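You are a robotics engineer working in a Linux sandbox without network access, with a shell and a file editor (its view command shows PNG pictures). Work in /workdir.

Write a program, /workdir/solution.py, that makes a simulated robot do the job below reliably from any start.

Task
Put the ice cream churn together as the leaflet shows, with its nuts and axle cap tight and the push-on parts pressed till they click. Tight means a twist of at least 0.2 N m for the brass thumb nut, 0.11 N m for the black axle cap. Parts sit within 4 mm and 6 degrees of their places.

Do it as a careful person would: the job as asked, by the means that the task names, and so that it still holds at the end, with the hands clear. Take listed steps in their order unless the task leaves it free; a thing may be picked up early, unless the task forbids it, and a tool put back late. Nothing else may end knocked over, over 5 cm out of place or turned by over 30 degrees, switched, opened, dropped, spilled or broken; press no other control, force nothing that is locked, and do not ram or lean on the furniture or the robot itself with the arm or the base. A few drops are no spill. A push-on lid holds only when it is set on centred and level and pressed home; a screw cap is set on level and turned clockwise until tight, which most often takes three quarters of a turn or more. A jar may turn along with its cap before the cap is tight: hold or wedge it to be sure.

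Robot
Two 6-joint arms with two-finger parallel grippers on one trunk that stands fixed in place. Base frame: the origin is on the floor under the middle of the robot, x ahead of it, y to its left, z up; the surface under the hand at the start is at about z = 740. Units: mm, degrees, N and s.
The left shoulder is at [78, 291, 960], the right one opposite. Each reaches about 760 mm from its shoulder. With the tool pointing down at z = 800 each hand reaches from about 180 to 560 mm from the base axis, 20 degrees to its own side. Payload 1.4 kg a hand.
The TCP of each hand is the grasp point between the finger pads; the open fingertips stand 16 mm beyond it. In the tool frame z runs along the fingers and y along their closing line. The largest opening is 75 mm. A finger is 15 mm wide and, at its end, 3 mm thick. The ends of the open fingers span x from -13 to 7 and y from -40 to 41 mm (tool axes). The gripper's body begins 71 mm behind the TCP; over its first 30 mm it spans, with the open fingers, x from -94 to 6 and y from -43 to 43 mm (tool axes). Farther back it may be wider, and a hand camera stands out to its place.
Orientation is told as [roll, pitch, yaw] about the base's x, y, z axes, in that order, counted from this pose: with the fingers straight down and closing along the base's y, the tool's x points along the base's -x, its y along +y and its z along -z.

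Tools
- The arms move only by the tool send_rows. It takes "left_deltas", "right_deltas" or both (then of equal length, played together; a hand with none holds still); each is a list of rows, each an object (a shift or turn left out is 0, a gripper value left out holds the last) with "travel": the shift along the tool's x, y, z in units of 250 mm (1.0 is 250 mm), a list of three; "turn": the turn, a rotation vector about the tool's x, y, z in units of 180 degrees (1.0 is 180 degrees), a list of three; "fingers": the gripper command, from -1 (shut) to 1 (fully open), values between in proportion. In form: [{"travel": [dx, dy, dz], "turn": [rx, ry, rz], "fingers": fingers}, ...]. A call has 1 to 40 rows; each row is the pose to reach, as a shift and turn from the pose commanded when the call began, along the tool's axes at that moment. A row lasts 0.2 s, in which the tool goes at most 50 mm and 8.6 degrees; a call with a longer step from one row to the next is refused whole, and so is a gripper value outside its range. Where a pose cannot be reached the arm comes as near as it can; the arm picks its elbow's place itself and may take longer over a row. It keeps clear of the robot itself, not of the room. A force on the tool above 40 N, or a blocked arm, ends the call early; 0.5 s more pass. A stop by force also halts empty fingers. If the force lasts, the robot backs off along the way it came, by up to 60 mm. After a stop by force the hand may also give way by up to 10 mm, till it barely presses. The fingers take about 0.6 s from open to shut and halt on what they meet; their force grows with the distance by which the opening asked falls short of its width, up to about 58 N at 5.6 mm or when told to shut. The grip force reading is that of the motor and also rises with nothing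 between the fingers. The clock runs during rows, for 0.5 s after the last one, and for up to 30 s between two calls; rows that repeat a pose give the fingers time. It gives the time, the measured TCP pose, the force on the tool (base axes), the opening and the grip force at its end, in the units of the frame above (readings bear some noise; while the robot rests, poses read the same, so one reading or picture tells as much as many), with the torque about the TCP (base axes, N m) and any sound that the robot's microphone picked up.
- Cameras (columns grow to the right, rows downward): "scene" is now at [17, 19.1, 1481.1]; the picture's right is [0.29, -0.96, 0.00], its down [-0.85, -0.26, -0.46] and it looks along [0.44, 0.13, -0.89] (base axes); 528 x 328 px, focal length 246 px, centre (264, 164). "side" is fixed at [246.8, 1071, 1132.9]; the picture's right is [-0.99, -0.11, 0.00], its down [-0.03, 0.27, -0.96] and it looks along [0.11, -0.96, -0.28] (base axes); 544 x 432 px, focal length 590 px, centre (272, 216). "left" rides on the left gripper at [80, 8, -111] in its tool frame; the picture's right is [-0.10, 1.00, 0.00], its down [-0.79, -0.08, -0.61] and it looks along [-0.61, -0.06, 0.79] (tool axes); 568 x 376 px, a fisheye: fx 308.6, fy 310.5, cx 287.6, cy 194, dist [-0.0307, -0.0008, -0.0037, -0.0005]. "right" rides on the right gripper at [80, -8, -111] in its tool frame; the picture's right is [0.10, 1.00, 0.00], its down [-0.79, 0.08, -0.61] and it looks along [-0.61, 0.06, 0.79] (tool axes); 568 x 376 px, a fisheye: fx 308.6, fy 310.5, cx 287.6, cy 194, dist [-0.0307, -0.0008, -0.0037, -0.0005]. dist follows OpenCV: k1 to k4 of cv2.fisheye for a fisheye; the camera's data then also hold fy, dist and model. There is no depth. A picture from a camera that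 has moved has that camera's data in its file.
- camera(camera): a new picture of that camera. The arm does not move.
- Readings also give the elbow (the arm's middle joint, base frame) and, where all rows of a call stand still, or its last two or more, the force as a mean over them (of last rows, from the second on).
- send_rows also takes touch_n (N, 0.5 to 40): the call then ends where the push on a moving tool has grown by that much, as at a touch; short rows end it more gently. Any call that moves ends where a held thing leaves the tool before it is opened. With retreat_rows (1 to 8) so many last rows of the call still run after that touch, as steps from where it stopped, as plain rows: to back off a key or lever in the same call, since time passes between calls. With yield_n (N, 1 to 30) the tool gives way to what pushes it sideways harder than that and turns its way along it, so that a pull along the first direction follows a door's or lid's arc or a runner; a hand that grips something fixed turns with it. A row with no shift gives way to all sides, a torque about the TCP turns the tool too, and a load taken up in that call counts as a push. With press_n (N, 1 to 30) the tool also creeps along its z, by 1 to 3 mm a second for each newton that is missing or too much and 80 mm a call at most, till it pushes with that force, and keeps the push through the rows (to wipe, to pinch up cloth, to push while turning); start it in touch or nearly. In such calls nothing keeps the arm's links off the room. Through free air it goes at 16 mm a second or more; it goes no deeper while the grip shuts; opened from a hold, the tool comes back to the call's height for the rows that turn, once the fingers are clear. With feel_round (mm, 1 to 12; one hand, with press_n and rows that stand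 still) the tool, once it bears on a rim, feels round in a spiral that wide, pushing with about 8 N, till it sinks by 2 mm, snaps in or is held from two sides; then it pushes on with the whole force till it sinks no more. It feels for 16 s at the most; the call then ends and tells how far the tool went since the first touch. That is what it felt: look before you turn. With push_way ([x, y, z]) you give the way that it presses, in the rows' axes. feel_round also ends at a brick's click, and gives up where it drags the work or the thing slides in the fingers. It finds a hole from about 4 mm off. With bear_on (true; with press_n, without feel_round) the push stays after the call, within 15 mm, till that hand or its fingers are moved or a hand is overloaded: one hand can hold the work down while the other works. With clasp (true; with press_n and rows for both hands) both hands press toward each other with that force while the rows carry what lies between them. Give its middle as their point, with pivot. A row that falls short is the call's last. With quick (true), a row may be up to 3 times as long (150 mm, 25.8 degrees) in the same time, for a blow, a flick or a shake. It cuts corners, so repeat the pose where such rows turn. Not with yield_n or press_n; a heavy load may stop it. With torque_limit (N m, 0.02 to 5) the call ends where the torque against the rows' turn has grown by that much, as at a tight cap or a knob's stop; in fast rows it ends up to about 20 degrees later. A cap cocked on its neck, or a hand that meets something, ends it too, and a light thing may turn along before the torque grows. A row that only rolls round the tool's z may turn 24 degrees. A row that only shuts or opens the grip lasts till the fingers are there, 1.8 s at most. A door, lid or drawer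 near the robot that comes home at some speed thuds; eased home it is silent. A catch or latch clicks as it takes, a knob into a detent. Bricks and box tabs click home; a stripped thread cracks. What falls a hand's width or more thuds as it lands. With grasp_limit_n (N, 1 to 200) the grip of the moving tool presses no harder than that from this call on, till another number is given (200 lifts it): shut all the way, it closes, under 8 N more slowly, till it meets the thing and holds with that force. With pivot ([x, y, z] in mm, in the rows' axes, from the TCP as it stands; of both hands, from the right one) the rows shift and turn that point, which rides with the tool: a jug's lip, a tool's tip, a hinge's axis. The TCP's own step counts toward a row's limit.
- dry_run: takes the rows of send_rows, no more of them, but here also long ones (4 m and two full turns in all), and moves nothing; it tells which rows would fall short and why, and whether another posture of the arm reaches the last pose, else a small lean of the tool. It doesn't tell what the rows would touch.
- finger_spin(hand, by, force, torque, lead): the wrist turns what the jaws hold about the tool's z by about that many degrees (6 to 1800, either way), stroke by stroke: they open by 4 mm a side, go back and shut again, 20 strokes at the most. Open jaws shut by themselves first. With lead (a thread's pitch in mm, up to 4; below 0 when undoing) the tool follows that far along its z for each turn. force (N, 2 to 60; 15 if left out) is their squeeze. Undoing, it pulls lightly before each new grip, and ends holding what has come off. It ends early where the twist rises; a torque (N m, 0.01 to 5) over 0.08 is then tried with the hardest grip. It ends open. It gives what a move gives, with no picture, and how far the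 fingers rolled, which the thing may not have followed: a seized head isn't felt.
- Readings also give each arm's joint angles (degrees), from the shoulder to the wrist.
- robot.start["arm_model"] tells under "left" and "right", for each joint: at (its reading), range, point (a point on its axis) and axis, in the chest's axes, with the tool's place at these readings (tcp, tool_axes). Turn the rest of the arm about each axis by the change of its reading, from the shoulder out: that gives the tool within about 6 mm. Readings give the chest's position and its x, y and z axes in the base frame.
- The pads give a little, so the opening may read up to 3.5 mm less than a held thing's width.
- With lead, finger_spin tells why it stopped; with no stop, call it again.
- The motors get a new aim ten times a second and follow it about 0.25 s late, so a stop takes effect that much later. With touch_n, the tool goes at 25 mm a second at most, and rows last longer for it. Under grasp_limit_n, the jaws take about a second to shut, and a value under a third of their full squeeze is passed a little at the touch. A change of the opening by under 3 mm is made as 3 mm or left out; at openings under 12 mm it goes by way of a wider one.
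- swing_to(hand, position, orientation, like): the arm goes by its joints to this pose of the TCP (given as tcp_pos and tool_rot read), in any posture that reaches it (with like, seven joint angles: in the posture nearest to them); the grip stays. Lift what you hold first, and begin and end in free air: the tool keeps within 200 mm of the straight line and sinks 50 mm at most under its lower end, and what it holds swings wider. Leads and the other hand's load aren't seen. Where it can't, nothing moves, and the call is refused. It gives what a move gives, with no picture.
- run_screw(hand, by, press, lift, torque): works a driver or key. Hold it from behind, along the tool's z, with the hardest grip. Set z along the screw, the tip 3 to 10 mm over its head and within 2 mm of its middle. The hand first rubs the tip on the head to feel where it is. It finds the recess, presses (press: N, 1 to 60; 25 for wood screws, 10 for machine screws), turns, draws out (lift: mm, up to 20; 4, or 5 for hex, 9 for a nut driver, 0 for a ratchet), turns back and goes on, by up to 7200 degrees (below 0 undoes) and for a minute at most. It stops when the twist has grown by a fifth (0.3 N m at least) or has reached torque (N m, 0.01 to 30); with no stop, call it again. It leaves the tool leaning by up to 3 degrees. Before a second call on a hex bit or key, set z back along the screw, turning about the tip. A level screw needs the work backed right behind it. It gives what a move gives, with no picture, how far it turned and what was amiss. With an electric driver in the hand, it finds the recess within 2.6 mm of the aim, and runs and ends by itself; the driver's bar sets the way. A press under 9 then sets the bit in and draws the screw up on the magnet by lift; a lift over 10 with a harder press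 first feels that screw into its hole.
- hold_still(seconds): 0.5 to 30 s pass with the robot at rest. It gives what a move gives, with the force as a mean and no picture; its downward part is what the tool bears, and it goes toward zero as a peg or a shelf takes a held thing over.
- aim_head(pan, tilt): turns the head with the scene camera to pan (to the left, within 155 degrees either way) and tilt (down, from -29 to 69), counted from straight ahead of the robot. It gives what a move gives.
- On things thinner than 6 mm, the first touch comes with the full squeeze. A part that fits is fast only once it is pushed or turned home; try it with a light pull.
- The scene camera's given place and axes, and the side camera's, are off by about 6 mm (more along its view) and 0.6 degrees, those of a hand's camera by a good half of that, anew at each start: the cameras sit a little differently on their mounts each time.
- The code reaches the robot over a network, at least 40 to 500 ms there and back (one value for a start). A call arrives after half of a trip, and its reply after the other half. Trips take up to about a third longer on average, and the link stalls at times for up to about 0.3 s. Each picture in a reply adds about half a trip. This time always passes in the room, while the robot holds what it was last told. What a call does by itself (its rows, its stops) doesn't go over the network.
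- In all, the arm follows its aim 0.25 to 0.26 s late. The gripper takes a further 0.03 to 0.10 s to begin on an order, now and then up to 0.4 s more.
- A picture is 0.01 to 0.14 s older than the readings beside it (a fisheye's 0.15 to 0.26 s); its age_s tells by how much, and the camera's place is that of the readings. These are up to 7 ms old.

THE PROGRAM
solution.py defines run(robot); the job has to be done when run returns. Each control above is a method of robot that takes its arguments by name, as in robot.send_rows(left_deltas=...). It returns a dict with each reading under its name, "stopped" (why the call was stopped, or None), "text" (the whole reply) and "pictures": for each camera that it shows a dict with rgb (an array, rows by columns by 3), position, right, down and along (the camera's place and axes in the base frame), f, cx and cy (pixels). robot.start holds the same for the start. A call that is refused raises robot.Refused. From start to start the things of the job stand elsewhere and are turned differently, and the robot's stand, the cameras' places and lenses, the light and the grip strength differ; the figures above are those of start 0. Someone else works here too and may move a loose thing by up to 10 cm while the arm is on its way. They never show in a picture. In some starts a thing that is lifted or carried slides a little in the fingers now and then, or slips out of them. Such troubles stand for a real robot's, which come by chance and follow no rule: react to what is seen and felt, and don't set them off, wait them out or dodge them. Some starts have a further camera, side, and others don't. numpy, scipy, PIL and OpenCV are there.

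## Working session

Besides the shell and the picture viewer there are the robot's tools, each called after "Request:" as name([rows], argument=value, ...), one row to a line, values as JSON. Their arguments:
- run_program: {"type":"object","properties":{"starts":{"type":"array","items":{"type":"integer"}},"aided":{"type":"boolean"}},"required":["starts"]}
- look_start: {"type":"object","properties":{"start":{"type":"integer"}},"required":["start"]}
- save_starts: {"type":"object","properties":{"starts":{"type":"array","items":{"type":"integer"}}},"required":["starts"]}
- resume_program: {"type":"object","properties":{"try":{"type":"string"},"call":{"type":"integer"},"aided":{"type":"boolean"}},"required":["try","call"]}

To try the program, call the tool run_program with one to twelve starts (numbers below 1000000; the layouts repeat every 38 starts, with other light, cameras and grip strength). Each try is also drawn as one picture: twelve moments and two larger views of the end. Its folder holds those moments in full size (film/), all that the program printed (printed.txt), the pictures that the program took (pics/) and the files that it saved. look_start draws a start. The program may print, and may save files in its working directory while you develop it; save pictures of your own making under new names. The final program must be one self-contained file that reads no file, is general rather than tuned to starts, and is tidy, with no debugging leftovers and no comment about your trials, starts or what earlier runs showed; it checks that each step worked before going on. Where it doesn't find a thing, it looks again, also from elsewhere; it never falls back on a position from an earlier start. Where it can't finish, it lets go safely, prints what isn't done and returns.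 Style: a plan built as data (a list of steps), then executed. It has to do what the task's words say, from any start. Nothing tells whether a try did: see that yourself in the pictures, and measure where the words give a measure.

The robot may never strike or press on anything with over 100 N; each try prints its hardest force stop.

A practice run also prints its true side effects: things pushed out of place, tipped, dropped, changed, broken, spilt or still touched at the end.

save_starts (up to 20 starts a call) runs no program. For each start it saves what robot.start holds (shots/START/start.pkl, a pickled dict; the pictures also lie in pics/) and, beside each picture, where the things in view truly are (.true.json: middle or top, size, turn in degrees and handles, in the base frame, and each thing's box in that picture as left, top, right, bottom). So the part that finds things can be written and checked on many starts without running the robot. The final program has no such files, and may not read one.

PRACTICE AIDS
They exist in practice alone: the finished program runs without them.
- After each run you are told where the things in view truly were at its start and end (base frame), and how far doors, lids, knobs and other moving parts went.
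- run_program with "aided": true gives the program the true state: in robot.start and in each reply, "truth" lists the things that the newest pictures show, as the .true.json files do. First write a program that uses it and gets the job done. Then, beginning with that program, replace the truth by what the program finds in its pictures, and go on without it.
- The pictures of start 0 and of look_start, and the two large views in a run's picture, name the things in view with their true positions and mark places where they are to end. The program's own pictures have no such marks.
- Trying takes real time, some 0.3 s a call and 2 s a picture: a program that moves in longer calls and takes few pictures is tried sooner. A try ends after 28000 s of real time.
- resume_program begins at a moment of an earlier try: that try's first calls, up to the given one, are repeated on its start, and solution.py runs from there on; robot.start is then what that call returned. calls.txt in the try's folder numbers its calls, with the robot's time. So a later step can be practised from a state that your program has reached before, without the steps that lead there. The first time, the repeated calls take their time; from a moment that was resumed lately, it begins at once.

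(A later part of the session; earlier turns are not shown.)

View /workdir/runs/057_start282/film.png

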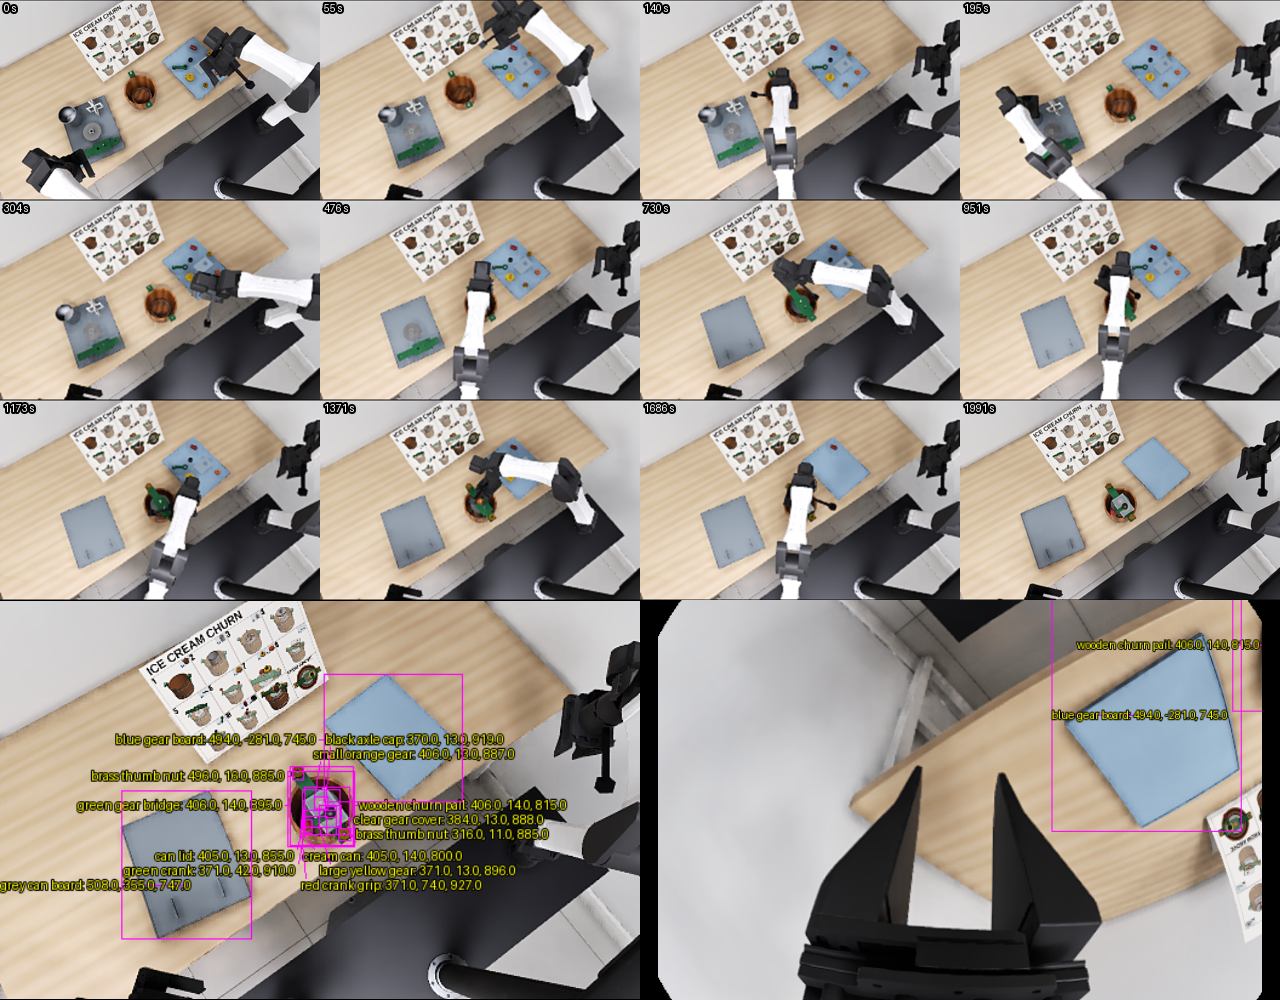

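```bash
cd /workdir && sed -n 1,420p solution.py
```

```text
"""Puts the ice cream churn together.

The hands' cameras look the table over, which finds the parts and calibrates the arms. Then each step of
PLAN (near the end of this file) is carried out: the part is measured from close by, picked up, measured
in the fingers, felt onto its seat, pressed till it clicks or screwed till it is tight, and checked.
"""

import contextlib
import itertools
from dataclasses import dataclass
from functools import cache, cached_property

import cv2
import numpy as np
from scipy.spatial.transform import Rotation


# ---------------------------------------------------------------- poses
# Lengths are in mm and angles in degrees. A pose is a 4 x 4 matrix; all
# helpers also take stacks of them.

X, Y, UP = np.eye(3)
TABLE, BOARD = 740.0, 748.0
WALL = -590.0  # The y beyond which a wall may stand.


def turn(vector):
    """Rotation matrix of a rotation vector."""
    vector = np.asarray(vector, float)
    flat = Rotation.from_rotvec(np.radians(vector.reshape(-1, 3))).as_matrix()
    return flat.reshape(vector.shape[:-1] + (3, 3))


def turn_vector(matrix):
    flat = Rotation.from_matrix(matrix.reshape(-1, 3, 3)).as_rotvec(degrees=True)
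    return flat.reshape(matrix.shape[:-1])


def pose(position=(0, 0, 0), rotation=np.eye(3)):
    position = np.asarray(position, float)
    out = np.zeros(np.broadcast_shapes(position.shape[:-1], rotation.shape[:-2]) + (4, 4))
    out[..., :3, :3], out[..., :3, 3], out[..., 3, 3] = rotation, position, 1
    return out


def plane_turn(i, j, degrees):
    a = np.radians(degrees)
    out = np.zeros(np.shape(a) + (4, 4)) + np.eye(4)
    out[..., i, i] = out[..., j, j] = np.cos(a)
    out[..., j, i], out[..., i, j] = np.sin(a), -np.sin(a)
    return out


def rx(degrees):
    return plane_turn(1, 2, degrees)


def ry(degrees):
    return plane_turn(2, 0, degrees)


def rz(degrees):
    return plane_turn(0, 1, degrees)


def at(x=0.0, y=0.0, z=0.0):
    return pose(np.stack(np.broadcast_arrays(x, y, z), -1))


def origin(t):
    return t[..., :3, 3]


def axis(t, i=2):
    return t[..., :3, i]


def inv(t):
    back = np.swapaxes(t[..., :3, :3], -1, -2)
    return pose(-(back @ t[..., :3, 3:])[..., 0], back)


def rotate(t, vectors):
    return np.asarray(vectors) @ np.swapaxes(t[..., :3, :3], -1, -2)


def apply(t, points):
    """One point, or rows of points, carried by each pose."""
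    return rotate(t, points) + (origin(t) if np.ndim(points) == 1 else origin(t)[..., None, :])


def twist(v):
    """Pose of a shift and a rotation vector."""
    v = np.asarray(v, float)
    return pose(v[..., :3], turn(v[..., 3:]))


def untwist(t):
    return np.concatenate([origin(t), turn_vector(t[..., :3, :3])], -1)


def norm(v):
    return np.sqrt(dot(v, v))


def dot(a, b):
    return np.einsum("...i,...i", a, b)


def unit(v):
    return v / np.maximum(norm(v), 1e-9)[..., None]


def wrap(degrees, period=360.0):
    return (degrees + period / 2) % period - period / 2


def heading(v):
    return np.degrees(np.arctan2(v[..., 1], v[..., 0]))


def angle(a, b):
    return np.degrees(np.arccos(np.clip(dot(unit(a), unit(b)), -1, 1)))


def level(t, z=None):
    """The upright pose with the same origin and heading, or at another height."""
    return at(t[..., 0, 3], t[..., 1, 3], t[..., 2, 3] if z is None else z) @ rz(heading(axis(t, 0)))


def grid(*values):
    """All combinations of the values, one flat array for each argument."""
    return [g.ravel() for g in np.meshgrid(*values, indexing="ij")]


# ---------------------------------------------------------------- the arms' geometry

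SIDES = {"left": 1, "right": -1}
JOINT_RANGE = np.array([[-100, 100], [-40, 118], [24, 160], [-88, 88], [2, 178], [-118, 118.0]])
WRIST_TO_TCP = np.array([44.0, 0.0, 166.3])


def links(side, q):
    """Poses of the six joints and of the tool."""
    q = np.moveaxis(np.asarray(q, float), -1, 0)
    steps = [at(60, 300 * side, 960) @ rz(-side * q[0]), at(20) @ ry(q[1]), at(z=264) @ ry(q[2]),
             at(-60, 0, 245) @ ry(q[3]), at(z=74) @ rx(-side * (q[4] - 90)), rz(-side * q[5]),
             pose(WRIST_TO_TCP)]
    return list(itertools.accumulate(steps, np.matmul))


def joints_for(side, tool):
    """Joint angles of a tool pose; NaN where it is too far away."""
    wrist = apply(tool, -WRIST_TO_TCP) - [60, 300 * side, 960]
    swing = heading(wrist)
    m = rz(-swing) @ tool
    pitch = np.arctan2(m[..., 0, 2], m[..., 2, 2]) % (2 * np.pi)
    out = norm(wrist[..., :2]) - 20 - 74 * np.sin(pitch)
    up = wrist[..., 2] - 74 * np.cos(pitch)
    forearm = np.hypot(60, 245)
    cosine = (out ** 2 + up ** 2 - 264 ** 2 - forearm ** 2) / (2 * 264 * forearm)
    bend = np.arccos(np.where(abs(cosine) <= 1, cosine, np.nan))
    q2 = np.arctan2(out, up) - np.arctan2(forearm * np.sin(bend), 264 + forearm * np.cos(bend))
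    q3 = bend + np.arctan2(60, 245)
    q5 = np.pi / 2 + side * np.arcsin(np.clip(m[..., 1, 2], -1, 1))
    q6 = -side * np.arctan2(m[..., 1, 0], m[..., 1, 1])
    return np.degrees(np.stack([np.radians(-side * swing), q2, q3, pitch - q2 - q3, q5, q6], -1))


def joint_margin(q):
    """Degrees to the nearest end of a joint's range; negative beyond it."""
    return np.nan_to_num(np.minimum(q - JOINT_RANGE[:, 0], JOINT_RANGE[:, 1] - q).min(-1), nan=-99.0)


def joint_axes(side, frames):
    return [sign * axis(f, i) for f, (sign, i)
            in zip(frames, [(-side, 2), (1, 1), (1, 1), (1, 1), (-side, 0), (-side, 2)])]


def joint_torques(side, frames, point, force, moment=np.zeros(3)):
    """What a force (N) at a point and a moment (N m) put on each joint."""
    return np.stack([dot(np.cross(point - origin(f), force) / 1000 + moment, a)
                     for f, a in zip(frames, joint_axes(side, frames))], -1)


def droop(side, q):
    """How far the links hang beyond what the motors read, by flex and play."""
    f = links(side, q)
    masses = [(1.2, (origin(f[1]) + origin(f[2])) / 2), (1.0, (origin(f[2]) + origin(f[3])) / 2),
              (0.45, apply(f[3], 52 * UP)), (0.4, apply(f[4], 26 * UP)), (0.6, apply(f[5], 4 * X + 86 * UP))]
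    load = sum(joint_torques(side, f, centre, -9.81 * mass * UP) * (np.arange(6) <= link)
               for link, (mass, centre) in enumerate(masses, 1))
    return load * [0, 0.035, 0, 0.3, 0.9, 0] + np.tanh(load / 0.03) * [0, 0, 0, 0.12, 0, 0]


def capped(turns):
    return turns / np.maximum(abs(turns).max(-1, keepdims=True) / 8.6, 1)


class Calibration:
    """How one arm and its camera truly stand, given what the motors read.

    `errors` holds six numbers each for the stand, the joints' zeros and the camera's mount. The stand makes
    up for the zeros, but only as far as a small turn of each joint can: an outstretched arm falls short of it.
    """

    USUAL = np.r_[0, 0, 2.8, 0, -0.9, 0, 0, 0.6, np.zeros(10)]
    SPREAD = np.array([1.5, 1.5, 1.5, 0.15, 0.35, 0.4, 0.8, 0.7, 0.5, 4, 2.5, 2.5, 0.3, 0.3, 0.4, 0.15, 0.15, 0.15])
    READY = np.array([0, 5, 95, 80, 90, 0.0])
    SHOULDER_PLAY = 0.15

    def __init__(self, side, mount, errors=USUAL):
        self.side, self.given_mount, self.errors = side, mount, errors
        self.zeros = errors[6:12]
        self.mount = twist(errors[12:]) @ mount
        read, true = origin(links(side, [self.READY, self.READY + self.zeros])[-1])
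        self.stand = pose(read) @ twist(errors[:6]) @ rz(side * self.zeros[0]) @ pose(-true)

    def changed(self, by):
        return Calibration(self.side, self.given_mount, self.errors + by)

    def true_joints(self, q, swing=0):
        """`swing` is the sign of the shoulder's last move, which sets its play."""
        q = q + self.zeros - np.multiply.outer(swing * self.SHOULDER_PLAY, np.eye(6)[0])
        q = q + droop(self.side, q)
        frames = links(self.side, q)
        moves = [np.concatenate([np.radians(np.cross(origin(frame), way)), way], -1)
                 for frame, way in zip(frames, joint_axes(self.side, frames))]
        return q + capped(np.linalg.inv(np.stack(moves, -1)) @ untwist(self.stand))

    def tool(self, q, swing=0):
        return links(self.side, self.true_joints(q, swing))[-1]

    def rough_joints(self, tool):
        """What the motors would read at a pose, to about a degree; NaN where the arm would be straight."""
        true = joints_for(self.side, tool)
        q = true - self.zeros - capped(true - joints_for(self.side, inv(self.stand) @ tool))
        return np.where(true[..., 2:3] > JOINT_RANGE[2, 0] + 2, q, np.nan)

    def joints(self, tool, swing=0):
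        q = true = joints_for(self.side, tool)
        for _ in range(6):
            q = q + true - self.true_joints(q, swing)
        return q


# ---------------------------------------------------------------- pictures

FINGER = np.array([(6, 27, -68), (6.44, 22.75, -50), (6.11, 7.51, -12.66), (5.95, 2.68, 14.87), (5.57, 0, 14.44),
                   (-4.81, 0, 14.58), (-14.82, 0, 4), (-25.07, 0.45, -8), (-46.41, 1.94, -32), (-80, 2, -70)])


def sample(image, pixels):
    flat = np.asarray(pixels, np.float32).reshape(-1, 2)
    rows = np.pad(flat, ((0, 512 - len(flat) % 512), (0, 0))).reshape(-1, 512, 2)
    out = cv2.remap(image, rows, None, cv2.INTER_LINEAR, borderMode=cv2.BORDER_CONSTANT)
    return out.reshape((-1,) + image.shape[2:])[:len(flat)].reshape(pixels.shape[:-1] + image.shape[2:])


def grain(rgb, clear):
    """For each pixel: cosine and sine of twice the direction of its edge, if any, and whether it is clear."""
    u, v = (cv2.Sobel(rgb, cv2.CV_32F, i, 1 - i, scale=0.125) for i in (1, 0))
    uu, vv, uv = (cv2.transform(a * b, np.ones((1, 3))) * clear for a, b in ((u, u), (v, v), (u, v)))
    return cv2.merge([(vv - uu) / (uu + vv + 50), -2 * uv / (uu + vv + 50), np.float32(clear)])


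class View:
    """A picture of a hand's fisheye camera, with the posture that it was taken in."""

    SCATTER = np.array([0.3, 0.3, 0.3, 0.07, 0.07, 0.07])

    def __init__(self, arm, picture):
        self.arm, self.q, self.swing, self.opening = arm, arm.q, arm.swing, arm.opening
        self.rgb = np.asarray(picture["rgb"], np.uint8)
        self.smooth = cv2.GaussianBlur(self.rgb, (0, 0), 0.6)
        self.focal = np.array([picture["f"], picture["fy"]], np.float32)
        self.centre = np.array([picture["cx"], picture["cy"]], np.float32)
        self.dist = [float(k) for k in picture["dist"]]
        camera = arm.calibration.tool(self.q, self.swing) @ arm.calibration.mount
        self.scatter = self.SCATTER
        self.place(untwist(inv(camera) @ arm.drift @ camera))

    def place(self, nudge):
        """`nudge` is what this one picture lies off the calibrated arm."""
        mount = self.arm.calibration.mount
        self.nudge, self.camera = nudge, self.arm.calibration.tool(self.q, self.swing) @ mount @ twist(nudge)
        self.tool = self.camera @ inv(mount)

    @cached_property
    def clear(self):
        """1 where the picture shows the room, 0 on the gripper and the border."""
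        mask = np.zeros(self.rgb.shape[:2], np.uint8)
        cv2.circle(mask, tuple(map(int, self.centre)), 315, 1, -1)
        mask[:3] = mask[-3:] = mask[:, :3] = mask[:, -3:] = 0
        finger = FINGER + self.opening / 2 * Y
        palm = np.array([(0, -45, -62), (0, 45, -62), (6, 66, -66), (-15, 66, -100), (-15, -66, -100), (6, -66, -66)])
        for corners in (finger, finger * [1, -1, 1], palm):
            points = np.linspace(corners, np.roll(corners, -1, 0), 6, axis=1).reshape(-1, 3)
            outline = [np.int32(self.project(apply(inv(self.arm.calibration.mount), points)).round())]
            cv2.polylines(cv2.fillPoly(mask, outline, 0), outline, True, 0, 6)
        return mask

    @cached_property
    def grain(self):
        """The picture's grain, blurred and at half size."""
        return cv2.resize(cv2.GaussianBlur(grain(self.smooth, self.clear), (0, 0), 1), None, fx=0.5, fy=0.5)

    def bend(self, theta):
        k, t = self.dist, np.minimum(theta * theta, 2.5)
        return 1 + t * (k[0] + t * (k[1] + t * (k[2] + t * k[3])))

    def project(self, p):
        """Pixels of points given in the camera's frame."""
        r = np.hypot(p[..., 0], p[..., 1]) + 1e-6
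        theta = np.arctan2(r, p[..., 2])
        return p[..., :2] * (theta * self.bend(theta) / r)[..., None] * self.focal + self.centre

    def rays(self, pixels):
        flat = (pixels - self.centre) / self.focal
        theta = norm(flat)
        for _ in range(4):
            theta = norm(flat) / self.bend(theta)
        return np.concatenate([unit(flat) * np.sin(theta)[..., None], np.cos(theta)[..., None]], -1)


def camera_slopes(arm, views):
    """How each view's camera moves, in its own frame, with each of the arm's errors."""
    q, swing = np.array([v.q for v in views]), np.array([v.swing for v in views])
    cameras = np.array([c.tool(q, swing) @ c.mount for c in
                        [arm.calibration] + [arm.calibration.changed(0.01 * e) for e in np.eye(18)]])
    mine = np.array([v.arm is arm for v in views])
    return np.moveaxis(untwist(inv(cameras[0]) @ cameras[1:]), 0, -1) / 0.01 * mine[:, None, None]


def matched_rays(views):
    """Pairs of views and the rays along which both see the same detail."""
    sift, found = cv2.SIFT_create(500, contrastThreshold=0.025), []
    for view in views:
        keys, marks = sift.detectAndCompute(cv2.cvtColor(view.rgb, cv2.COLOR_RGB2GRAY), view.clear)
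        found.append((np.array([k.pt for k in keys]) - 0.25, marks))
    pairs, rays = [], []
    for i, j in itertools.combinations(range(len(views)), 2):
        if min(len(found[i][0]), len(found[j][0])) > 1:
            for best, second in cv2.BFMatcher().knnMatch(found[i][1], found[j][1], k=2):
                a, b = found[i][0][best.queryIdx], found[j][0][best.trainIdx]
                if best.distance < 0.7 * second.distance and norm(a - b) > 8:
                    pairs.append((i, j))
                    rays.append((views[i].rays(a), views[j].rays(b)))
    return np.array(pairs), np.array(rays)


def calibrate_by_details(arms, views):
    """First calibration: rays to the same detail have to meet."""
    pairs, rays = matched_rays(views)

    def misses(cameras):
        way = (cameras[pairs][..., :3, :3] @ rays[..., None])[..., 0]
        base = unit(origin(cameras)[pairs[:, 0]] - origin(cameras)[pairs[:, 1]])
        planes = np.cross(way, base[:, None])
        return np.degrees(dot(planes[:, 0], way[:, 1]) / norm(norm(planes)))

    spread = np.tile(Calibration.SPREAD, len(arms))
    for scale in np.geomspace(3, 0.15, 12):
        cameras = np.array([v.camera for v in views])
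        slopes = np.concatenate([camera_slopes(arm, views) for arm in arms], -1)
        miss = misses(cameras)
        slope = np.array([misses(cameras @ twist(0.01 * s)) - miss for s in np.moveaxis(slopes, -1, 0)]).T / 0.01
        off = np.concatenate([arm.calibration.errors - Calibration.USUAL for arm in arms])
        step = np.zeros(len(off))
        for _ in range(4):
            weight = 0.3 / (scale ** 2 + (miss + slope @ step) ** 2) / (1 + ((miss + slope @ step) / scale / 3) ** 2)
            step = -np.linalg.solve(slope.T * weight @ slope + np.diag(spread ** -2),
                                    slope.T * weight @ miss + off / spread ** 2)
        for arm, change in zip(arms, step.reshape(len(arms), -1)):
            arm.calibration = arm.calibration.changed(change)
        for view in views:
            view.place(view.nudge)


# ---------------------------------------------------------------- shapes

# A sharp rim shows from all sides, a soft one only against what lies behind it.
NONE, SHARP, SOFT = range(3)


class Shape:
    """A solid of upright tubes and blocks, with sample points on its edges."""

    def __init__(self, step):
        self.step, self.tubes, self.blocks = step, [], []
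        self.edges, self.soft_edges, self.walls = np.zeros((0, 2, 3)), np.zeros((0, 2, 3)), np.zeros((0, 5))

    def spaced(self, length):
        count = max(1, int(length / self.step + 0.01))
        return (np.arange(count)[:, None] + 0.5) / count

    def lines(self, *corners):
        corners = np.array(corners, float)
        for a, b in zip(corners, corners[1:]):
            points = a + self.spaced(norm(b - a)) * (b - a)
            self.edges = np.r_[self.edges, np.stack([points, 0 * points + unit(b - a)], 1)]
        return self

    def ring(self, r, z, x=0, rim=SHARP):
        turns = rz(360 * self.spaced(max(2 * np.pi * r, 14 * self.step))[:, 0])
        points = np.stack([r * axis(turns, 0) + [x, 0, z], axis(turns, 1)], 1)
        if rim == SHARP:
            self.edges = np.r_[self.edges, points]
        elif rim == SOFT:
            self.soft_edges = np.r_[self.soft_edges, points]
        return self

    def tube(self, r, z0, z1, x=0, bore=0, rims=(SHARP, SHARP)):
        """`r` and `bore` are radii, or pairs of them for foot and top."""
        r, bore = np.broadcast_to(r, 2), np.broadcast_to(bore, 2)
        self.tubes.append((x, z0, z1, r, bore))
        for radius, z, rim in zip([*r, *bore], (z0, z1) * 2, rims * 2):
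            if radius:
                self.ring(radius, z, x, rim)
        height, flare = self.spaced(z1 - z0) * (z1 - z0), (r[1] - r[0]) / (z1 - z0)
```

```bash
cd /workdir && sed -n 420,900p solution.py
```

```text
        height, flare = self.spaced(z1 - z0) * (z1 - z0), (r[1] - r[0]) / (z1 - z0)
        self.walls = np.r_[self.walls, [x, 0, z0, r[0], flare] + height * [0, 0, 1, flare, 0]]
        return self

    def block(self, *spans):
        low, high = np.sort(spans).T
        self.blocks.append(((low + high) / 2, (high - low) / 2))
        for a, b in itertools.combinations(itertools.product(*spans), 2):
            if np.not_equal(a, b).sum() == 1:
                self.lines(a, b)
        return self

    def finish(self):
        """Drops the edges where pieces merge, and scatters points through the solid."""
        points, along = self.edges[:, :1], self.edges[:, 1:]
        around = np.radians(np.arange(5, 360, 15))[:, None]
        across = unit(np.cross(along, [0.3, 0.5, 0.8]))
        probes = points + 0.3 * (np.cos(around) * across + np.sin(around) * np.cross(along, across))
        filled = (self.distance(probes) < 0).mean(1)
        self.edges = self.edges[(abs(filled - 0.5) > 0.1) & (filled < 0.95)]
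        self.hull = np.r_[self.edges[:, 0], self.soft_edges[:, 0],
                          *[self.walls[:, :3] + self.walls[:, 3:4] * way for way in (X, -X, Y, -Y)]]
        low, high = self.hull.min(0), self.hull.max(0)
        self.centre = (low + high) / 2
        self.radius = norm(self.hull - self.centre).max()
        cloud = np.random.default_rng(0).uniform(low, high, (6000, 3))
        self.core = cloud[self.distance(cloud) < -0.7]
        return self

    def distance(self, p):
        """Distance of points from the solid, negative inside."""
        gaps = [abs(p - centre) - half for centre, half in self.blocks]
        for x, z0, z1, r, bore in self.tubes:
            out, z = np.hypot(p[..., 0] - x, p[..., 1]), p[..., 2]
            wall = out - np.interp(z, (z0, z1), r)
            if bore[0]:
                wall = np.maximum(wall, np.interp(z, (z0, z1), bore) - out)
            gaps.append(np.stack([wall, np.maximum(z0 - z, z - z1)], -1))
        return np.min([norm(np.maximum(g, 0)) + np.minimum(g.max(-1), 0) for g in gaps], 0)

    def hides(self, p, eye, skin=0.15):
        """Whether the solid stands between each point and the eye."""
        way, hidden = eye - p + 1e-6, np.zeros(len(p), bool)
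        for centre, half in self.blocks:
            middle, span = (centre - p) / way, (half - skin) / abs(way)
            hidden |= np.maximum((middle - span).max(1), 0) < np.minimum((middle + span).min(1), 1)
        for x, z0, z1, r, bore in self.tubes:
            start = p - x * X
            ends = np.sort(np.clip(([[z0 + skin], [z1 - skin]] - p[:, 2]) / way[:, 2], 0, 1), 0)
            nearest = np.clip(-dot(start[:, :2], way[:, :2]) / dot(way[:, :2], way[:, :2]), *ends)
            stops = start + np.r_[ends, [nearest]][..., None] * way
            out, z = norm(stops[..., :2]), stops[..., 2]
            through = (out < np.interp(z, (z0, z1), bore) + skin).all(0)
            hidden |= (ends[0] < ends[1]) & (out < np.interp(z, (z0, z1), r) - skin).any(0) & ~through
        return hidden

    def outline(self, eye):
        """Points and directions of the edges and contours that the eye sees."""
        middle, r, flare = self.walls[:, :3], self.walls[:, 3:4], self.walls[:, 4:]
        cosine = (r[:, 0] + flare[:, 0] * (eye - middle)[:, 2]) / (norm((eye - middle)[:, :2]) + 1e-6)
        soft = self.soft_edges[:, 0]
        found = [self.edges, self.soft_edges[self.distance(soft + unit(soft - eye)) > 0.01]]
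        for sign in (-1, 1):
            out = axis(rz(heading(eye - middle) + sign * np.degrees(np.arccos(np.clip(cosine, -1, 1)))), 0)
            found.append(np.stack([middle + r * out, unit(flare * out + UP)], 1)[abs(cosine) < 0.95])
        found = np.concatenate(found)
        found = found[abs(dot(found[:, 1], unit(eye - found[:, 0]))) < 0.97]
        return found[~self.hides(found[:, 0], eye)].transpose(1, 0, 2)


def board_shape():
    """Just the rim of the blue board."""
    s = Shape(30)
    for k in (-1, 1):
        s.block((k * 117, k * 120), (-150, 150), (0, 11)).block((-120, 120), (k * 147, k * 150), (0, 11))
    return s.finish()


def pail_shape():
    s = Shape(6).tube((70.3, 78), 0, 112.2, bore=(62.3, 69.8)).tube(66, 0, 10, rims=(NONE, NONE))
    s.tube(50.2, 10, 13.8, bore=44.3, rims=(NONE, SHARP))
    for z in (19.5, 29.5, 86, 96):
        s.ring(71.4 + 0.069 * z, z)
    s.step = 2.5
    for k in (-1, 1):
        s.block((k * 76.8, k * 102), (-14, 14), (125, 130)).block((k * 76.8, k * 81.8), (-14, 14), (85, 130))
        s.tube(4, 130, 150, k * 90, rims=(SHARP, NONE))
    s.finish().core = np.c_[*grid((-98, -82, 82, 98), (-10, -7, 7, 10), 127)]
    return s


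def dasher_shape():
    s = Shape(4)
    for reach, height in [((27.3, 37), (0, 71)), ((-37, -27.3), (0, 71)), ((-37, 37), (0, 8)), ((-37, 37), (61.7, 71))]:
        s.block(reach, (-2, 2), height).block((-2, 2), reach, height)
    s.tube(4, 0, 71, rims=(NONE, NONE)).step = 1.5
    return s.tube(7, 71, 88).tube(4, 88, 138.6, rims=(NONE, NONE)).finish()


def bridge_shape():
    s = Shape(3).block((-103, 103), (-16, 16), (0, 8)).block((-20, 64), (-27, 27), (8, 12))
    return s.tube(4, 12, 49.6, 36, rims=(SHARP, NONE)).finish().ring(4.7, 8, -90).ring(4.7, 8, 90).ring(5.8, 12)


def gear_shape(teeth, bore, hubs=()):
    """A gear of module 2: its pitch radius is its number of teeth."""
    tooth = np.array([(-1.6, -2.2, 10), (1.8, -0.6, 10), (1.8, 0.6, 10), (-1.6, 2.2, 10)]) + teeth * X
    corners = apply(rz(np.arange(teeth) * 360 / teeth), tooth).reshape(-1, 3)
    s = Shape(2).tube(teeth - 0.6, 0, 10, bore=bore, rims=(NONE, NONE)).ring(bore, 0).ring(bore, 10)
    s.walls[:, 3] = teeth + 1.6
    for r, z0, z1 in hubs:
        s.tube(r, z0, z1, bore=bore, rims=(NONE, SHARP))
    return s.finish().lines(*corners, corners[0])


def cover_shape():
    s = Shape(3).block((-45, 45), (-30, 30), (0, 19)).finish()
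    s.step = 1.5
    return s.ring(11.9, 19, 14)


def crank_shape():
    s = Shape(2.5).tube(14, 0, 10, bore=8.3).block((10, 55), (-6.6, 6.6), (0, 9.5)).tube(11, 0, 9.5, 60)
    return s.tube(3.8, 9.5, 24, 60, rims=(SHARP, NONE)).finish()


def grip_shape():
    s = Shape(2).tube(11, 0, 15, bore=4.5, rims=(SHARP, NONE)).tube((11, 12), 15, 30, rims=(NONE, SOFT))
    return s.tube((12, 9), 30, 35, rims=(NONE, SOFT)).tube((9, 5), 35, 38, rims=(NONE, NONE)).finish().ring(5, 38)


def leaflet_shape():
    s = Shape(100)
    for z in range(0, 270, 45):
        s.block((0.36 * z, 193), (-210, 210), (z, z + 45))
    return s.finish()


def finger_shape(opening):
    """The outline of both fingers as the hand's camera sees it."""
    s = Shape(2.5)
    for sign in (-1, 1):
        s.lines(*(FINGER[1:-1] + opening / 2 * Y) * [1, sign, 1])
    return s


SHAPES = {
    "leaflet": leaflet_shape(),
    "board": board_shape(),
    "pail": pail_shape(),
    "can": Shape(4).tube(42.15, 0, 100, bore=38.9).tube(40, 0, 4, rims=(NONE, NONE)).finish(),
    "dasher": dasher_shape(),
    "lid": Shape(3).tube(45.1, 0, 9, rims=(NONE, SHARP)).tube(12.9, 9, 22, bore=4.9).finish(),
    "bridge": bridge_shape(),
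    "nut": Shape(2).tube(13.15, 4.6, 16.6, bore=4.2).tube(8, 0.8, 4.6, bore=4.4).finish(),
    "large gear": gear_shape(23, 4.3, [(10.3, 10, 17), (7.5, 17, 28)]),
    "small gear": gear_shape(13, 4.1),
    "cover": cover_shape(),
    "crank": crank_shape(),
    "grip": grip_shape(),
    "cap": Shape(2).tube(11.8, 0, 11.8, rims=(SOFT, SOFT)).tube((11.8, 4), 11.8, 15.5, rims=(NONE, SOFT)).finish(),
}


# ---------------------------------------------------------------- fitting shapes to pictures

# How far a thing may be off where it is expected: shifts along and turns about x, y and z.
LOOSE = (8, 8, 5, 5, 5, 30)
SEATED = (2, 2, 0.7, 0.3, 0.3, 2)
IN_HAND = (1.5, 0.3, 1.5, 1.5, 3, 2)
FIXED = (0.01,) * 6


def carry(t):
    """Matrix that tells a small shift and turn of the frame `t` in the frame around it."""
    r = t[:3, :3]
    return np.block([[r, np.radians(np.cross(origin(t), r.T).T)], [0 * r, r]])


def edge_offsets(view, pixels, normals, reach):
    """How far from each pixel the picture has an edge, along the normal, and how strong that is."""
    steps = np.arange(-reach - 1, reach + 1.01, 0.5)
    across = pixels[:, None] + steps[:, None] * normals[:, None]
    along = (normals[:, ::-1] * [-1.2, 1.2])[:, None]
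    strips = sample(view.smooth, np.array([across - along, across, across + along])).astype(np.float32)
    rise = norm((strips[:, :, 2:] - strips[:, :, :-2]).mean(0))
    slant = norm(strips[2] - strips[0])[:, 2:-2] / 2.4
    before, peak, after, steps = rise[:, :-2], rise[:, 1:-1], rise[:, 2:], steps[2:-2]
    crest = (peak > before) & (peak >= after) & (peak > 4 + slant)
    merit = np.sqrt(peak) * np.exp(-1.4 * (steps / reach) ** 2) * crest
    best = np.arange(len(pixels)), merit.argmax(1)
    shift = (before - after)[best] / np.minimum((before - 2 * peak + after)[best], -1e-6) / 4
    return np.where(merit[best] > 0, [steps[best[1]] + shift, peak[best]], 0)


def edge_terms(view, placed, points, directions, reach, masked=True):
    """For edge points of a thing that is `placed` in the camera's frame: how each moves with the
    thing, how far it is off the picture's edge (px), and how much it counts."""
    p = apply(placed, points)
    seen = sample(view.clear, view.project(p)) >= masked
    pixels = view.project(p[seen])
    slopes = (view.project(p[seen, None] + 0.01 * placed[:3, :3].T) - pixels[:, None]) / 0.01
    normals = unit((directions[seen, :, None] * slopes).sum(1))[:, ::-1] * [-1, 1]
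    slopes = dot(slopes, normals[:, None])
    offsets, strength = edge_offsets(view, pixels, normals, reach)
    scale = 0.15 + 0.25 * reach
    weights = strength ** 2 / (strength ** 2 + 100) / (scale ** 2 + offsets ** 2)
    return np.c_[slopes, np.radians(np.cross(points[seen], slopes))], offsets, weights


def calibrate_mount(arm, views):
    """Finds where the fingers truly stand before their camera."""
    points, directions = finger_shape(views[0].opening).edges.transpose(1, 0, 2)
    mount = arm.calibration.mount
    for reach in (24, 16, 10, 6, 4, 2, 2, 1.5):
        terms = [edge_terms(view, inv(mount), points, directions, reach, masked=False) for view in views]
        slopes, offsets, weights = map(np.concatenate, zip(*terms))
        normal = slopes.T * weights @ slopes + np.diag([0, 0, 0, 50, 50, 50])
        mount = twist(-np.linalg.solve(normal, slopes.T * weights @ offsets)) @ mount
    arm.calibration = Calibration(arm.side, mount)


class Thing:
    """A part and its pose: in the room, or in the tool frame of the arm that holds it.

    A held part is seen from one side only; it looks `farther` from the camera than it is. `hints` are
    poses off the table at which it is also looked for, and `home` is where it was taken from. `step` is the
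    step of the plan that fits it, `misses` how often that has failed, and `turned` how far it has been screwed on.
    """

    def __init__(self, kind, place):
        self.kind, self.shape, self.pose, self.mounted = kind, SHAPES[kind], place, kind == "pail"
        self.holder, self.hold, self.farther, self.match, self.sightings = None, None, 0.0, 0.0, 0
        self.hints, self.home, self.step, self.misses, self.turned = [], place, None, 0, 0
        self.expect(place, LOOSE)

    @property
    def middle(self):
        return apply(self.pose, self.shape.centre)

    @property
    def ray(self):
        """The way from its holder's camera to a held part."""
        return unit(self.middle - origin(self.holder.calibration.mount))

    def expect(self, place, spread, frame=np.eye(4)):
        """Tells the fits where it should be, and how far it may stray in a frame that is fixed to it."""
        self.expected, self.spread, self.frame = place, np.array(spread, float), frame

    def expect_at_rest(self, spread):
        """Expects it flat on the table or on a board, if it nearly is."""
        up = self.pose[2, :3]
        flat = np.sign(up[2]) * UP if abs(up[2]) > 0.7 else unit(up * [1, 1, 0])
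        place = self.pose @ pose(self.shape.centre, turn(np.degrees(np.cross(flat, up)))) @ pose(-self.shape.centre)
        foot = apply(place, self.shape.hull)[:, 2].min() if flat[2] < 1 else place[2, 3]
        drop = min(TABLE - foot, BOARD - foot, key=abs)
        if angle(up, flat) * self.shape.radius < 100 and abs(drop) < 6:
            self.expect(at(z=drop) @ place, (8, 8, spread, spread, spread, 30), pose(rotation=place[:3, :3].T))
        else:
            self.expect(self.pose, LOOSE)

    def distance(self, points):
        return self.shape.distance(apply(inv(self.pose), points))

    def seen_from(self, view):
        if not self.holder:
            return inv(view.camera) @ self.pose
        return inv(view.arm.calibration.mount) @ pose(self.farther * self.ray) @ self.pose

    def visible(self, view, others):
        """Points and directions of its edges that the view may show."""
        placed = self.seen_from(view)
        middle = apply(placed, self.shape.centre)
        if self.holder not in (None, view.arm) or middle[2] + self.shape.radius < 0.55 * norm(middle) \
                or norm(middle) > 450 + 2 * self.shape.radius:
            return np.zeros((2, 0, 3))
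        edges = self.shape.outline(origin(inv(placed)))
        for other in others:
            if other is not self and other.holder in (None, view.arm) and other.kind != "cover":
                there = other.seen_from(view)
                centre = apply(there, other.shape.centre)
                spans = other.shape.radius / norm(centre) + self.shape.radius / norm(middle)
                if np.radians(angle(centre, middle)) < 1.2 * spans:
                    edges = edges[:, ~other.shape.hides(apply(inv(there) @ placed, edges[0]), origin(inv(there)))]
        return edges


def adjust(views, things, reaches, others=(), arms=(), steady=False):
    """Fits the things, and the calibration of `arms`, to the edges in the views. Each round looks
    for edges within its reach (px). Leaves in `match` the share of each thing's edges that were seen."""
    first_arm, first_view = 6 * len(things), 6 * len(things) + 18 * len(arms)
    size = first_view + 6 * len(views)
    for reach in reaches:
        normal, pull, tally = np.zeros((size, size)), np.zeros(size), np.zeros((len(things), 2))

        def add(rows, slopes, offsets, weights):
            normal[:] += rows.T @ (slopes.T * weights @ slopes) @ rows
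            pull[:] += rows.T @ (slopes.T * weights @ offsets)

        for i, thing in enumerate(things):
            off = untwist(inv(thing.pose @ thing.frame) @ thing.expected @ thing.frame)
            add(np.eye(6, size, 6 * i), carry(inv(thing.frame)), off, 1 / (thing.spread ** 2 + off ** 2 / 6))
        for i, arm in enumerate(arms):
            add(np.eye(18, size, first_arm + 18 * i), np.eye(18),
                Calibration.USUAL - arm.calibration.errors, Calibration.SPREAD ** -2)
        moves = np.concatenate([np.zeros((len(views), 6, first_arm)), *[camera_slopes(arm, views) for arm in arms],
                                np.eye(6 * len(views)).reshape(len(views), 6, -1)], -1)
        for j, view in enumerate(views):
            add(np.eye(6, size, first_view + 6 * j), np.eye(6), -view.nudge, view.scatter ** -2)
            for i, thing in enumerate(things):
                placed = thing.seen_from(view)
                slopes, offsets, weights = edge_terms(view, placed, *thing.visible(view, others), reach)
                if len(offsets):
                    rows = np.eye(6, size, 6 * i) - (0 if thing.holder else carry(inv(placed)) @ moves[j])
                    add(rows, slopes, offsets, weights / (1 + len(offsets) / 150))
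                    tally[i] += (weights * (0.15 + 0.25 * reach) ** 2).sum(), len(offsets)
        step, free = np.zeros(size), first_view if steady else size
        step[:free] = np.linalg.solve(normal[:free, :free], pull[:free])
        for thing, change, (hits, count) in zip(things, step[:first_arm].reshape(-1, 6), tally):
            thing.pose, thing.match, thing.sightings = thing.pose @ twist(change), hits / (count + 10), count
        for arm, change in zip(arms, step[first_arm:first_view].reshape(-1, 18)):
            arm.calibration = arm.calibration.changed(change)
        for view, change in zip(views, step[first_view:].reshape(-1, 6)):
            if not steady:
                view.place(view.nudge + change)


# ---------------------------------------------------------------- finding things

# Ranges of hue, saturation and lightness, from the logarithms of red / green, blue / green and green.
ANY_HUE = (-188, 172)
GREEN = (-185, -125), (0.2, 9), (0, 9)
BLUE = (105, 172), (0.1, 9), (0, 9)
WOOD = (-100, -15), (0.11, 9), (0, 9)
PAPER = ANY_HUE, (0, 0.11), (4.9, 9)
GLARE = ANY_HUE, (0, 0.11), (5.35, 9)
TINTS = {"pail": GREEN, "can": None, "dasher": None, "lid": None, "bridge": GREEN,
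         "large gear": ((-92, -76), (0.5, 9), (0, 9)), "crank": GREEN, "nut": ((-86, -64), (0.5, 9), (0, 9)),
         "small gear": ((-64, -36), (0.65, 9), (0, 9)), "grip": ((-22, 15), (0.45, 9), (0, 9)),
         "cap": (ANY_HUE, (0, 0.4), (0, 4.3)), "cover": None}
# By how many degrees each part can be turned about its axis and look the same.
PERIODS = {"pail": 180, "can": 1, "dasher": 90, "lid": 1, "bridge": 360, "large gear": 360 / 23, "crank": 360,
           "nut": 1, "small gear": 360 / 13, "grip": 1, "cap": 1, "cover": 360}
SPINNING = ("dasher", "small gear", "large gear", "crank")
UPRIGHT, LYING = rx([0, 90])
RESTS = {kind: rx([0, 90, -90] if period == 360 else [0, 90]) for kind, period in PERIODS.items()}
# These parts have much the same outline when they are turned over; a plain face is the top. For each: the move
# that turns it over, a line on its top, and how deep a shadow along that line tells of the underside.
TWO_FACED = {"nut": (at(z=21) @ rx(180), np.linspace([6, 0, 18.5], [11, 0, 18.5], 7), 0.07),
             "cap": (at(z=14) @ rx(180), np.linspace([-7, 0, 14], [7, 0, 14], 7), 0.35),
             "small gear": (at(z=10) @ rx(180), np.linspace([6, 0, 10], [10, 0, 10], 7), 9)}
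GOOD_MATCH = 0.17


def tinted(rgb, tint):
    red, green, blue = np.moveaxis(np.log(rgb + np.float32(6)), -1, 0)
    hue = (np.degrees(np.arctan2(blue - green, red - green)) + 188) % 360 - 188
    values = hue, np.hypot(red - green, blue - green), green
    return np.all([(low <= value) & (value <= high) for value, (low, high) in zip(values, tint)], 0)


def tint_share(views, points, tint, farthest=600):
    """For each point, the share of the views that show it in this tint."""
    hits, count = np.zeros((2,) + points.shape[:-1], np.float32)
    for view in views:
        p = apply(np.float32(inv(view.camera)), np.float32(points))
        near = (norm(p) < farthest) & (p[..., 2] > 0.45 * norm(p))
        pixels = view.project(p[near])
        seen = sample(view.clear, pixels)
        hits[near] += seen * tinted(sample(view.smooth, pixels), tint)
        count[near] += seen
    return hits / (count + 0.3)


@cache
def sketch(kind, direction):
    """A few of a part's edges as they show from one direction."""
    shape = SHAPES[kind]
    way = unit(np.array(np.unravel_index(direction, (5, 5, 5))) - 1.97)
    edges = shape.outline(shape.centre + 350 * way)
    edges = edges if edges.size else shape.edges.transpose(1, 0, 2)
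    return np.float32(edges[:, np.int32(np.arange(64) * 0.618034 % 1 * edges.shape[1])])


def agreement(view, placed, points, directions):
    """How many edge points lie along the picture's edges at each placing, and how many are in sight."""
    pixels = view.project(apply(placed, points))
    u, v = np.moveaxis(view.project(apply(placed, points + directions)) - pixels, -1, 0)
    straight, slanted, seen = np.moveaxis(sample(view.grain, pixels / 2 - 0.25), -1, 0)
    return (((u * u - v * v) * straight + 2 * u * v * slanted) / (u * u + v * v + 1e-6)).sum(1), seen.sum(1)


def edge_score(views, kind, poses):
    """How well the pictures' edges run along those of a part at each of the poses."""
    shape, tally = SHAPES[kind], np.zeros((2, len(poses)))
    for view in views:
        middle = apply(inv(view.camera), apply(poses, shape.centre))
        near = np.flatnonzero((norm(middle) < 450 + 2 * shape.radius) & (middle[:, 2] > 0.55 * norm(middle)))
        if len(near):
            placed = np.float32(inv(view.camera) @ poses[near])
            ways = np.int32(np.round(2 * unit(origin(inv(placed)) - shape.centre))) + 2
            keys, which = np.unique(ways @ [25, 5, 1], return_inverse=True)
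            tally[:, near] += agreement(view, placed, *np.stack([sketch(kind, key) for key in keys], 1)[:, which])
    return tally[0] / (tally[1] + 64)


def edges_in_sight(view, things, others, count):
    """Up to this many points and directions, in the camera's frame, of the edges of things that a view may show."""
    edges = [(thing.seen_from(view), *thing.visible(view, others)) for thing in things]
    edges = np.concatenate([[apply(placed, points), rotate(placed, ways)] for placed, points, ways in edges], 1)
    edges = edges[:, sample(view.clear, view.project(edges[0])) > 0]
    return np.float32(edges[:, ::edges.shape[1] // count + 1])


def likely_moves(view, things, others, spread, frame=np.eye(4)):
    """Small moves of the things before the camera that lay their edges on the picture's. They are drawn
    with a spread in a frame that is given in the camera's; the first one leaves all as it is."""
    edges, best, rng = edges_in_sight(view, things, others, 160), np.zeros((1, 6)), np.random.default_rng(2)
    for size in (1, 0.5, 0.25, 0.12):
        tries = (best[:, None] + size * rng.normal(0, spread, (len(best), 600 // len(best), 6))).reshape(-1, 6)
        hits, count = agreement(view, np.float32(frame @ twist(tries) @ inv(frame)), *edges)
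        best = tries[np.argsort(0.002 * norm(tries / spread) ** 2 - hits / (count + 20))[:6]]
    return frame @ twist([0 * best[0], best[0]]) @ inv(frame)


def respin(views, things, others, span):
    """Turns things about the first one's axis, within a span, till their edges lie best on those in the views."""
    pivot = origin(things[0].pose)
    spins = pose(pivot) @ rz(wrap(np.arange(0, span), span)) @ pose(-pivot)
    hits = sum(agreement(view, inv(view.camera) @ spins @ thing.pose, *thing.visible(view, others))[0]
               for view, thing in itertools.product(views, things))
    for thing in things:
        thing.pose = spins[hits.argmax()] @ thing.pose


def lock_on(view, things, others):
    """Finds where a view was truly taken, from things whose places are known. Returns how well they match."""
    start, found, view.scatter = view.nudge, [], 3 * View.SCATTER
    for thing in things:
        thing.expect(thing.pose, FIXED)
    for move in likely_moves(view, things, others, 2 * view.scatter):
        view.place(start - untwist(move))
        adjust([view], things, (3, 2, 1.5), others)
        found.append((np.average([t.match for t in things], weights=[t.sightings + 1 for t in things]), view.nudge))
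    match, nudge = max(found, key=lambda pair: pair[0])
    view.place(nudge)
    return match


def best_apart(poses, scores, count, gap):
    """The best poses that differ from each other by the gap (mm, on a 30 mm lever)."""
    marks, scores, chosen = apply(poses, 30 * np.eye(3)).reshape(-1, 9), scores.copy(), []
    for _ in range(count):
        chosen.append(scores.argmax())
        scores[norm(marks - marks[chosen[-1]]) < gap * 1.7] -= 9
    return poses[chosen]


class Chart:
    """What some views show of a patch of the table, as seen from straight above, level by level."""

    CELL, STOREY, MARGIN = 3.0, 8.0, 50

    def __init__(self, views, low, high):
        self.views, self.levels = views, {}
        x, y = np.meshgrid(*[np.arange(a, b, self.CELL, np.float32) for a, b in zip(low[:2], high[:2])])
        self.spots = np.stack([x, y, 0 * x], -1)

    def padded(self, layer):
        return np.pad(cv2.GaussianBlur(layer, (0, 0), 0.7), self.MARGIN)

    def shifted(self, layer, by):
        column, row = np.int32(np.round(by[:2] / self.CELL)) + self.MARGIN
        return layer[row:row + self.spots.shape[0], column:column + self.spots.shape[1]]

    def edges(self, z):
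        level = round((z - TABLE - 4) / self.STOREY) * self.STOREY + TABLE + 4
        if level not in self.levels:
            total = 0
            for view in self.views:
                p = apply(np.float32(inv(view.camera) @ at(z=level)), self.spots)
```

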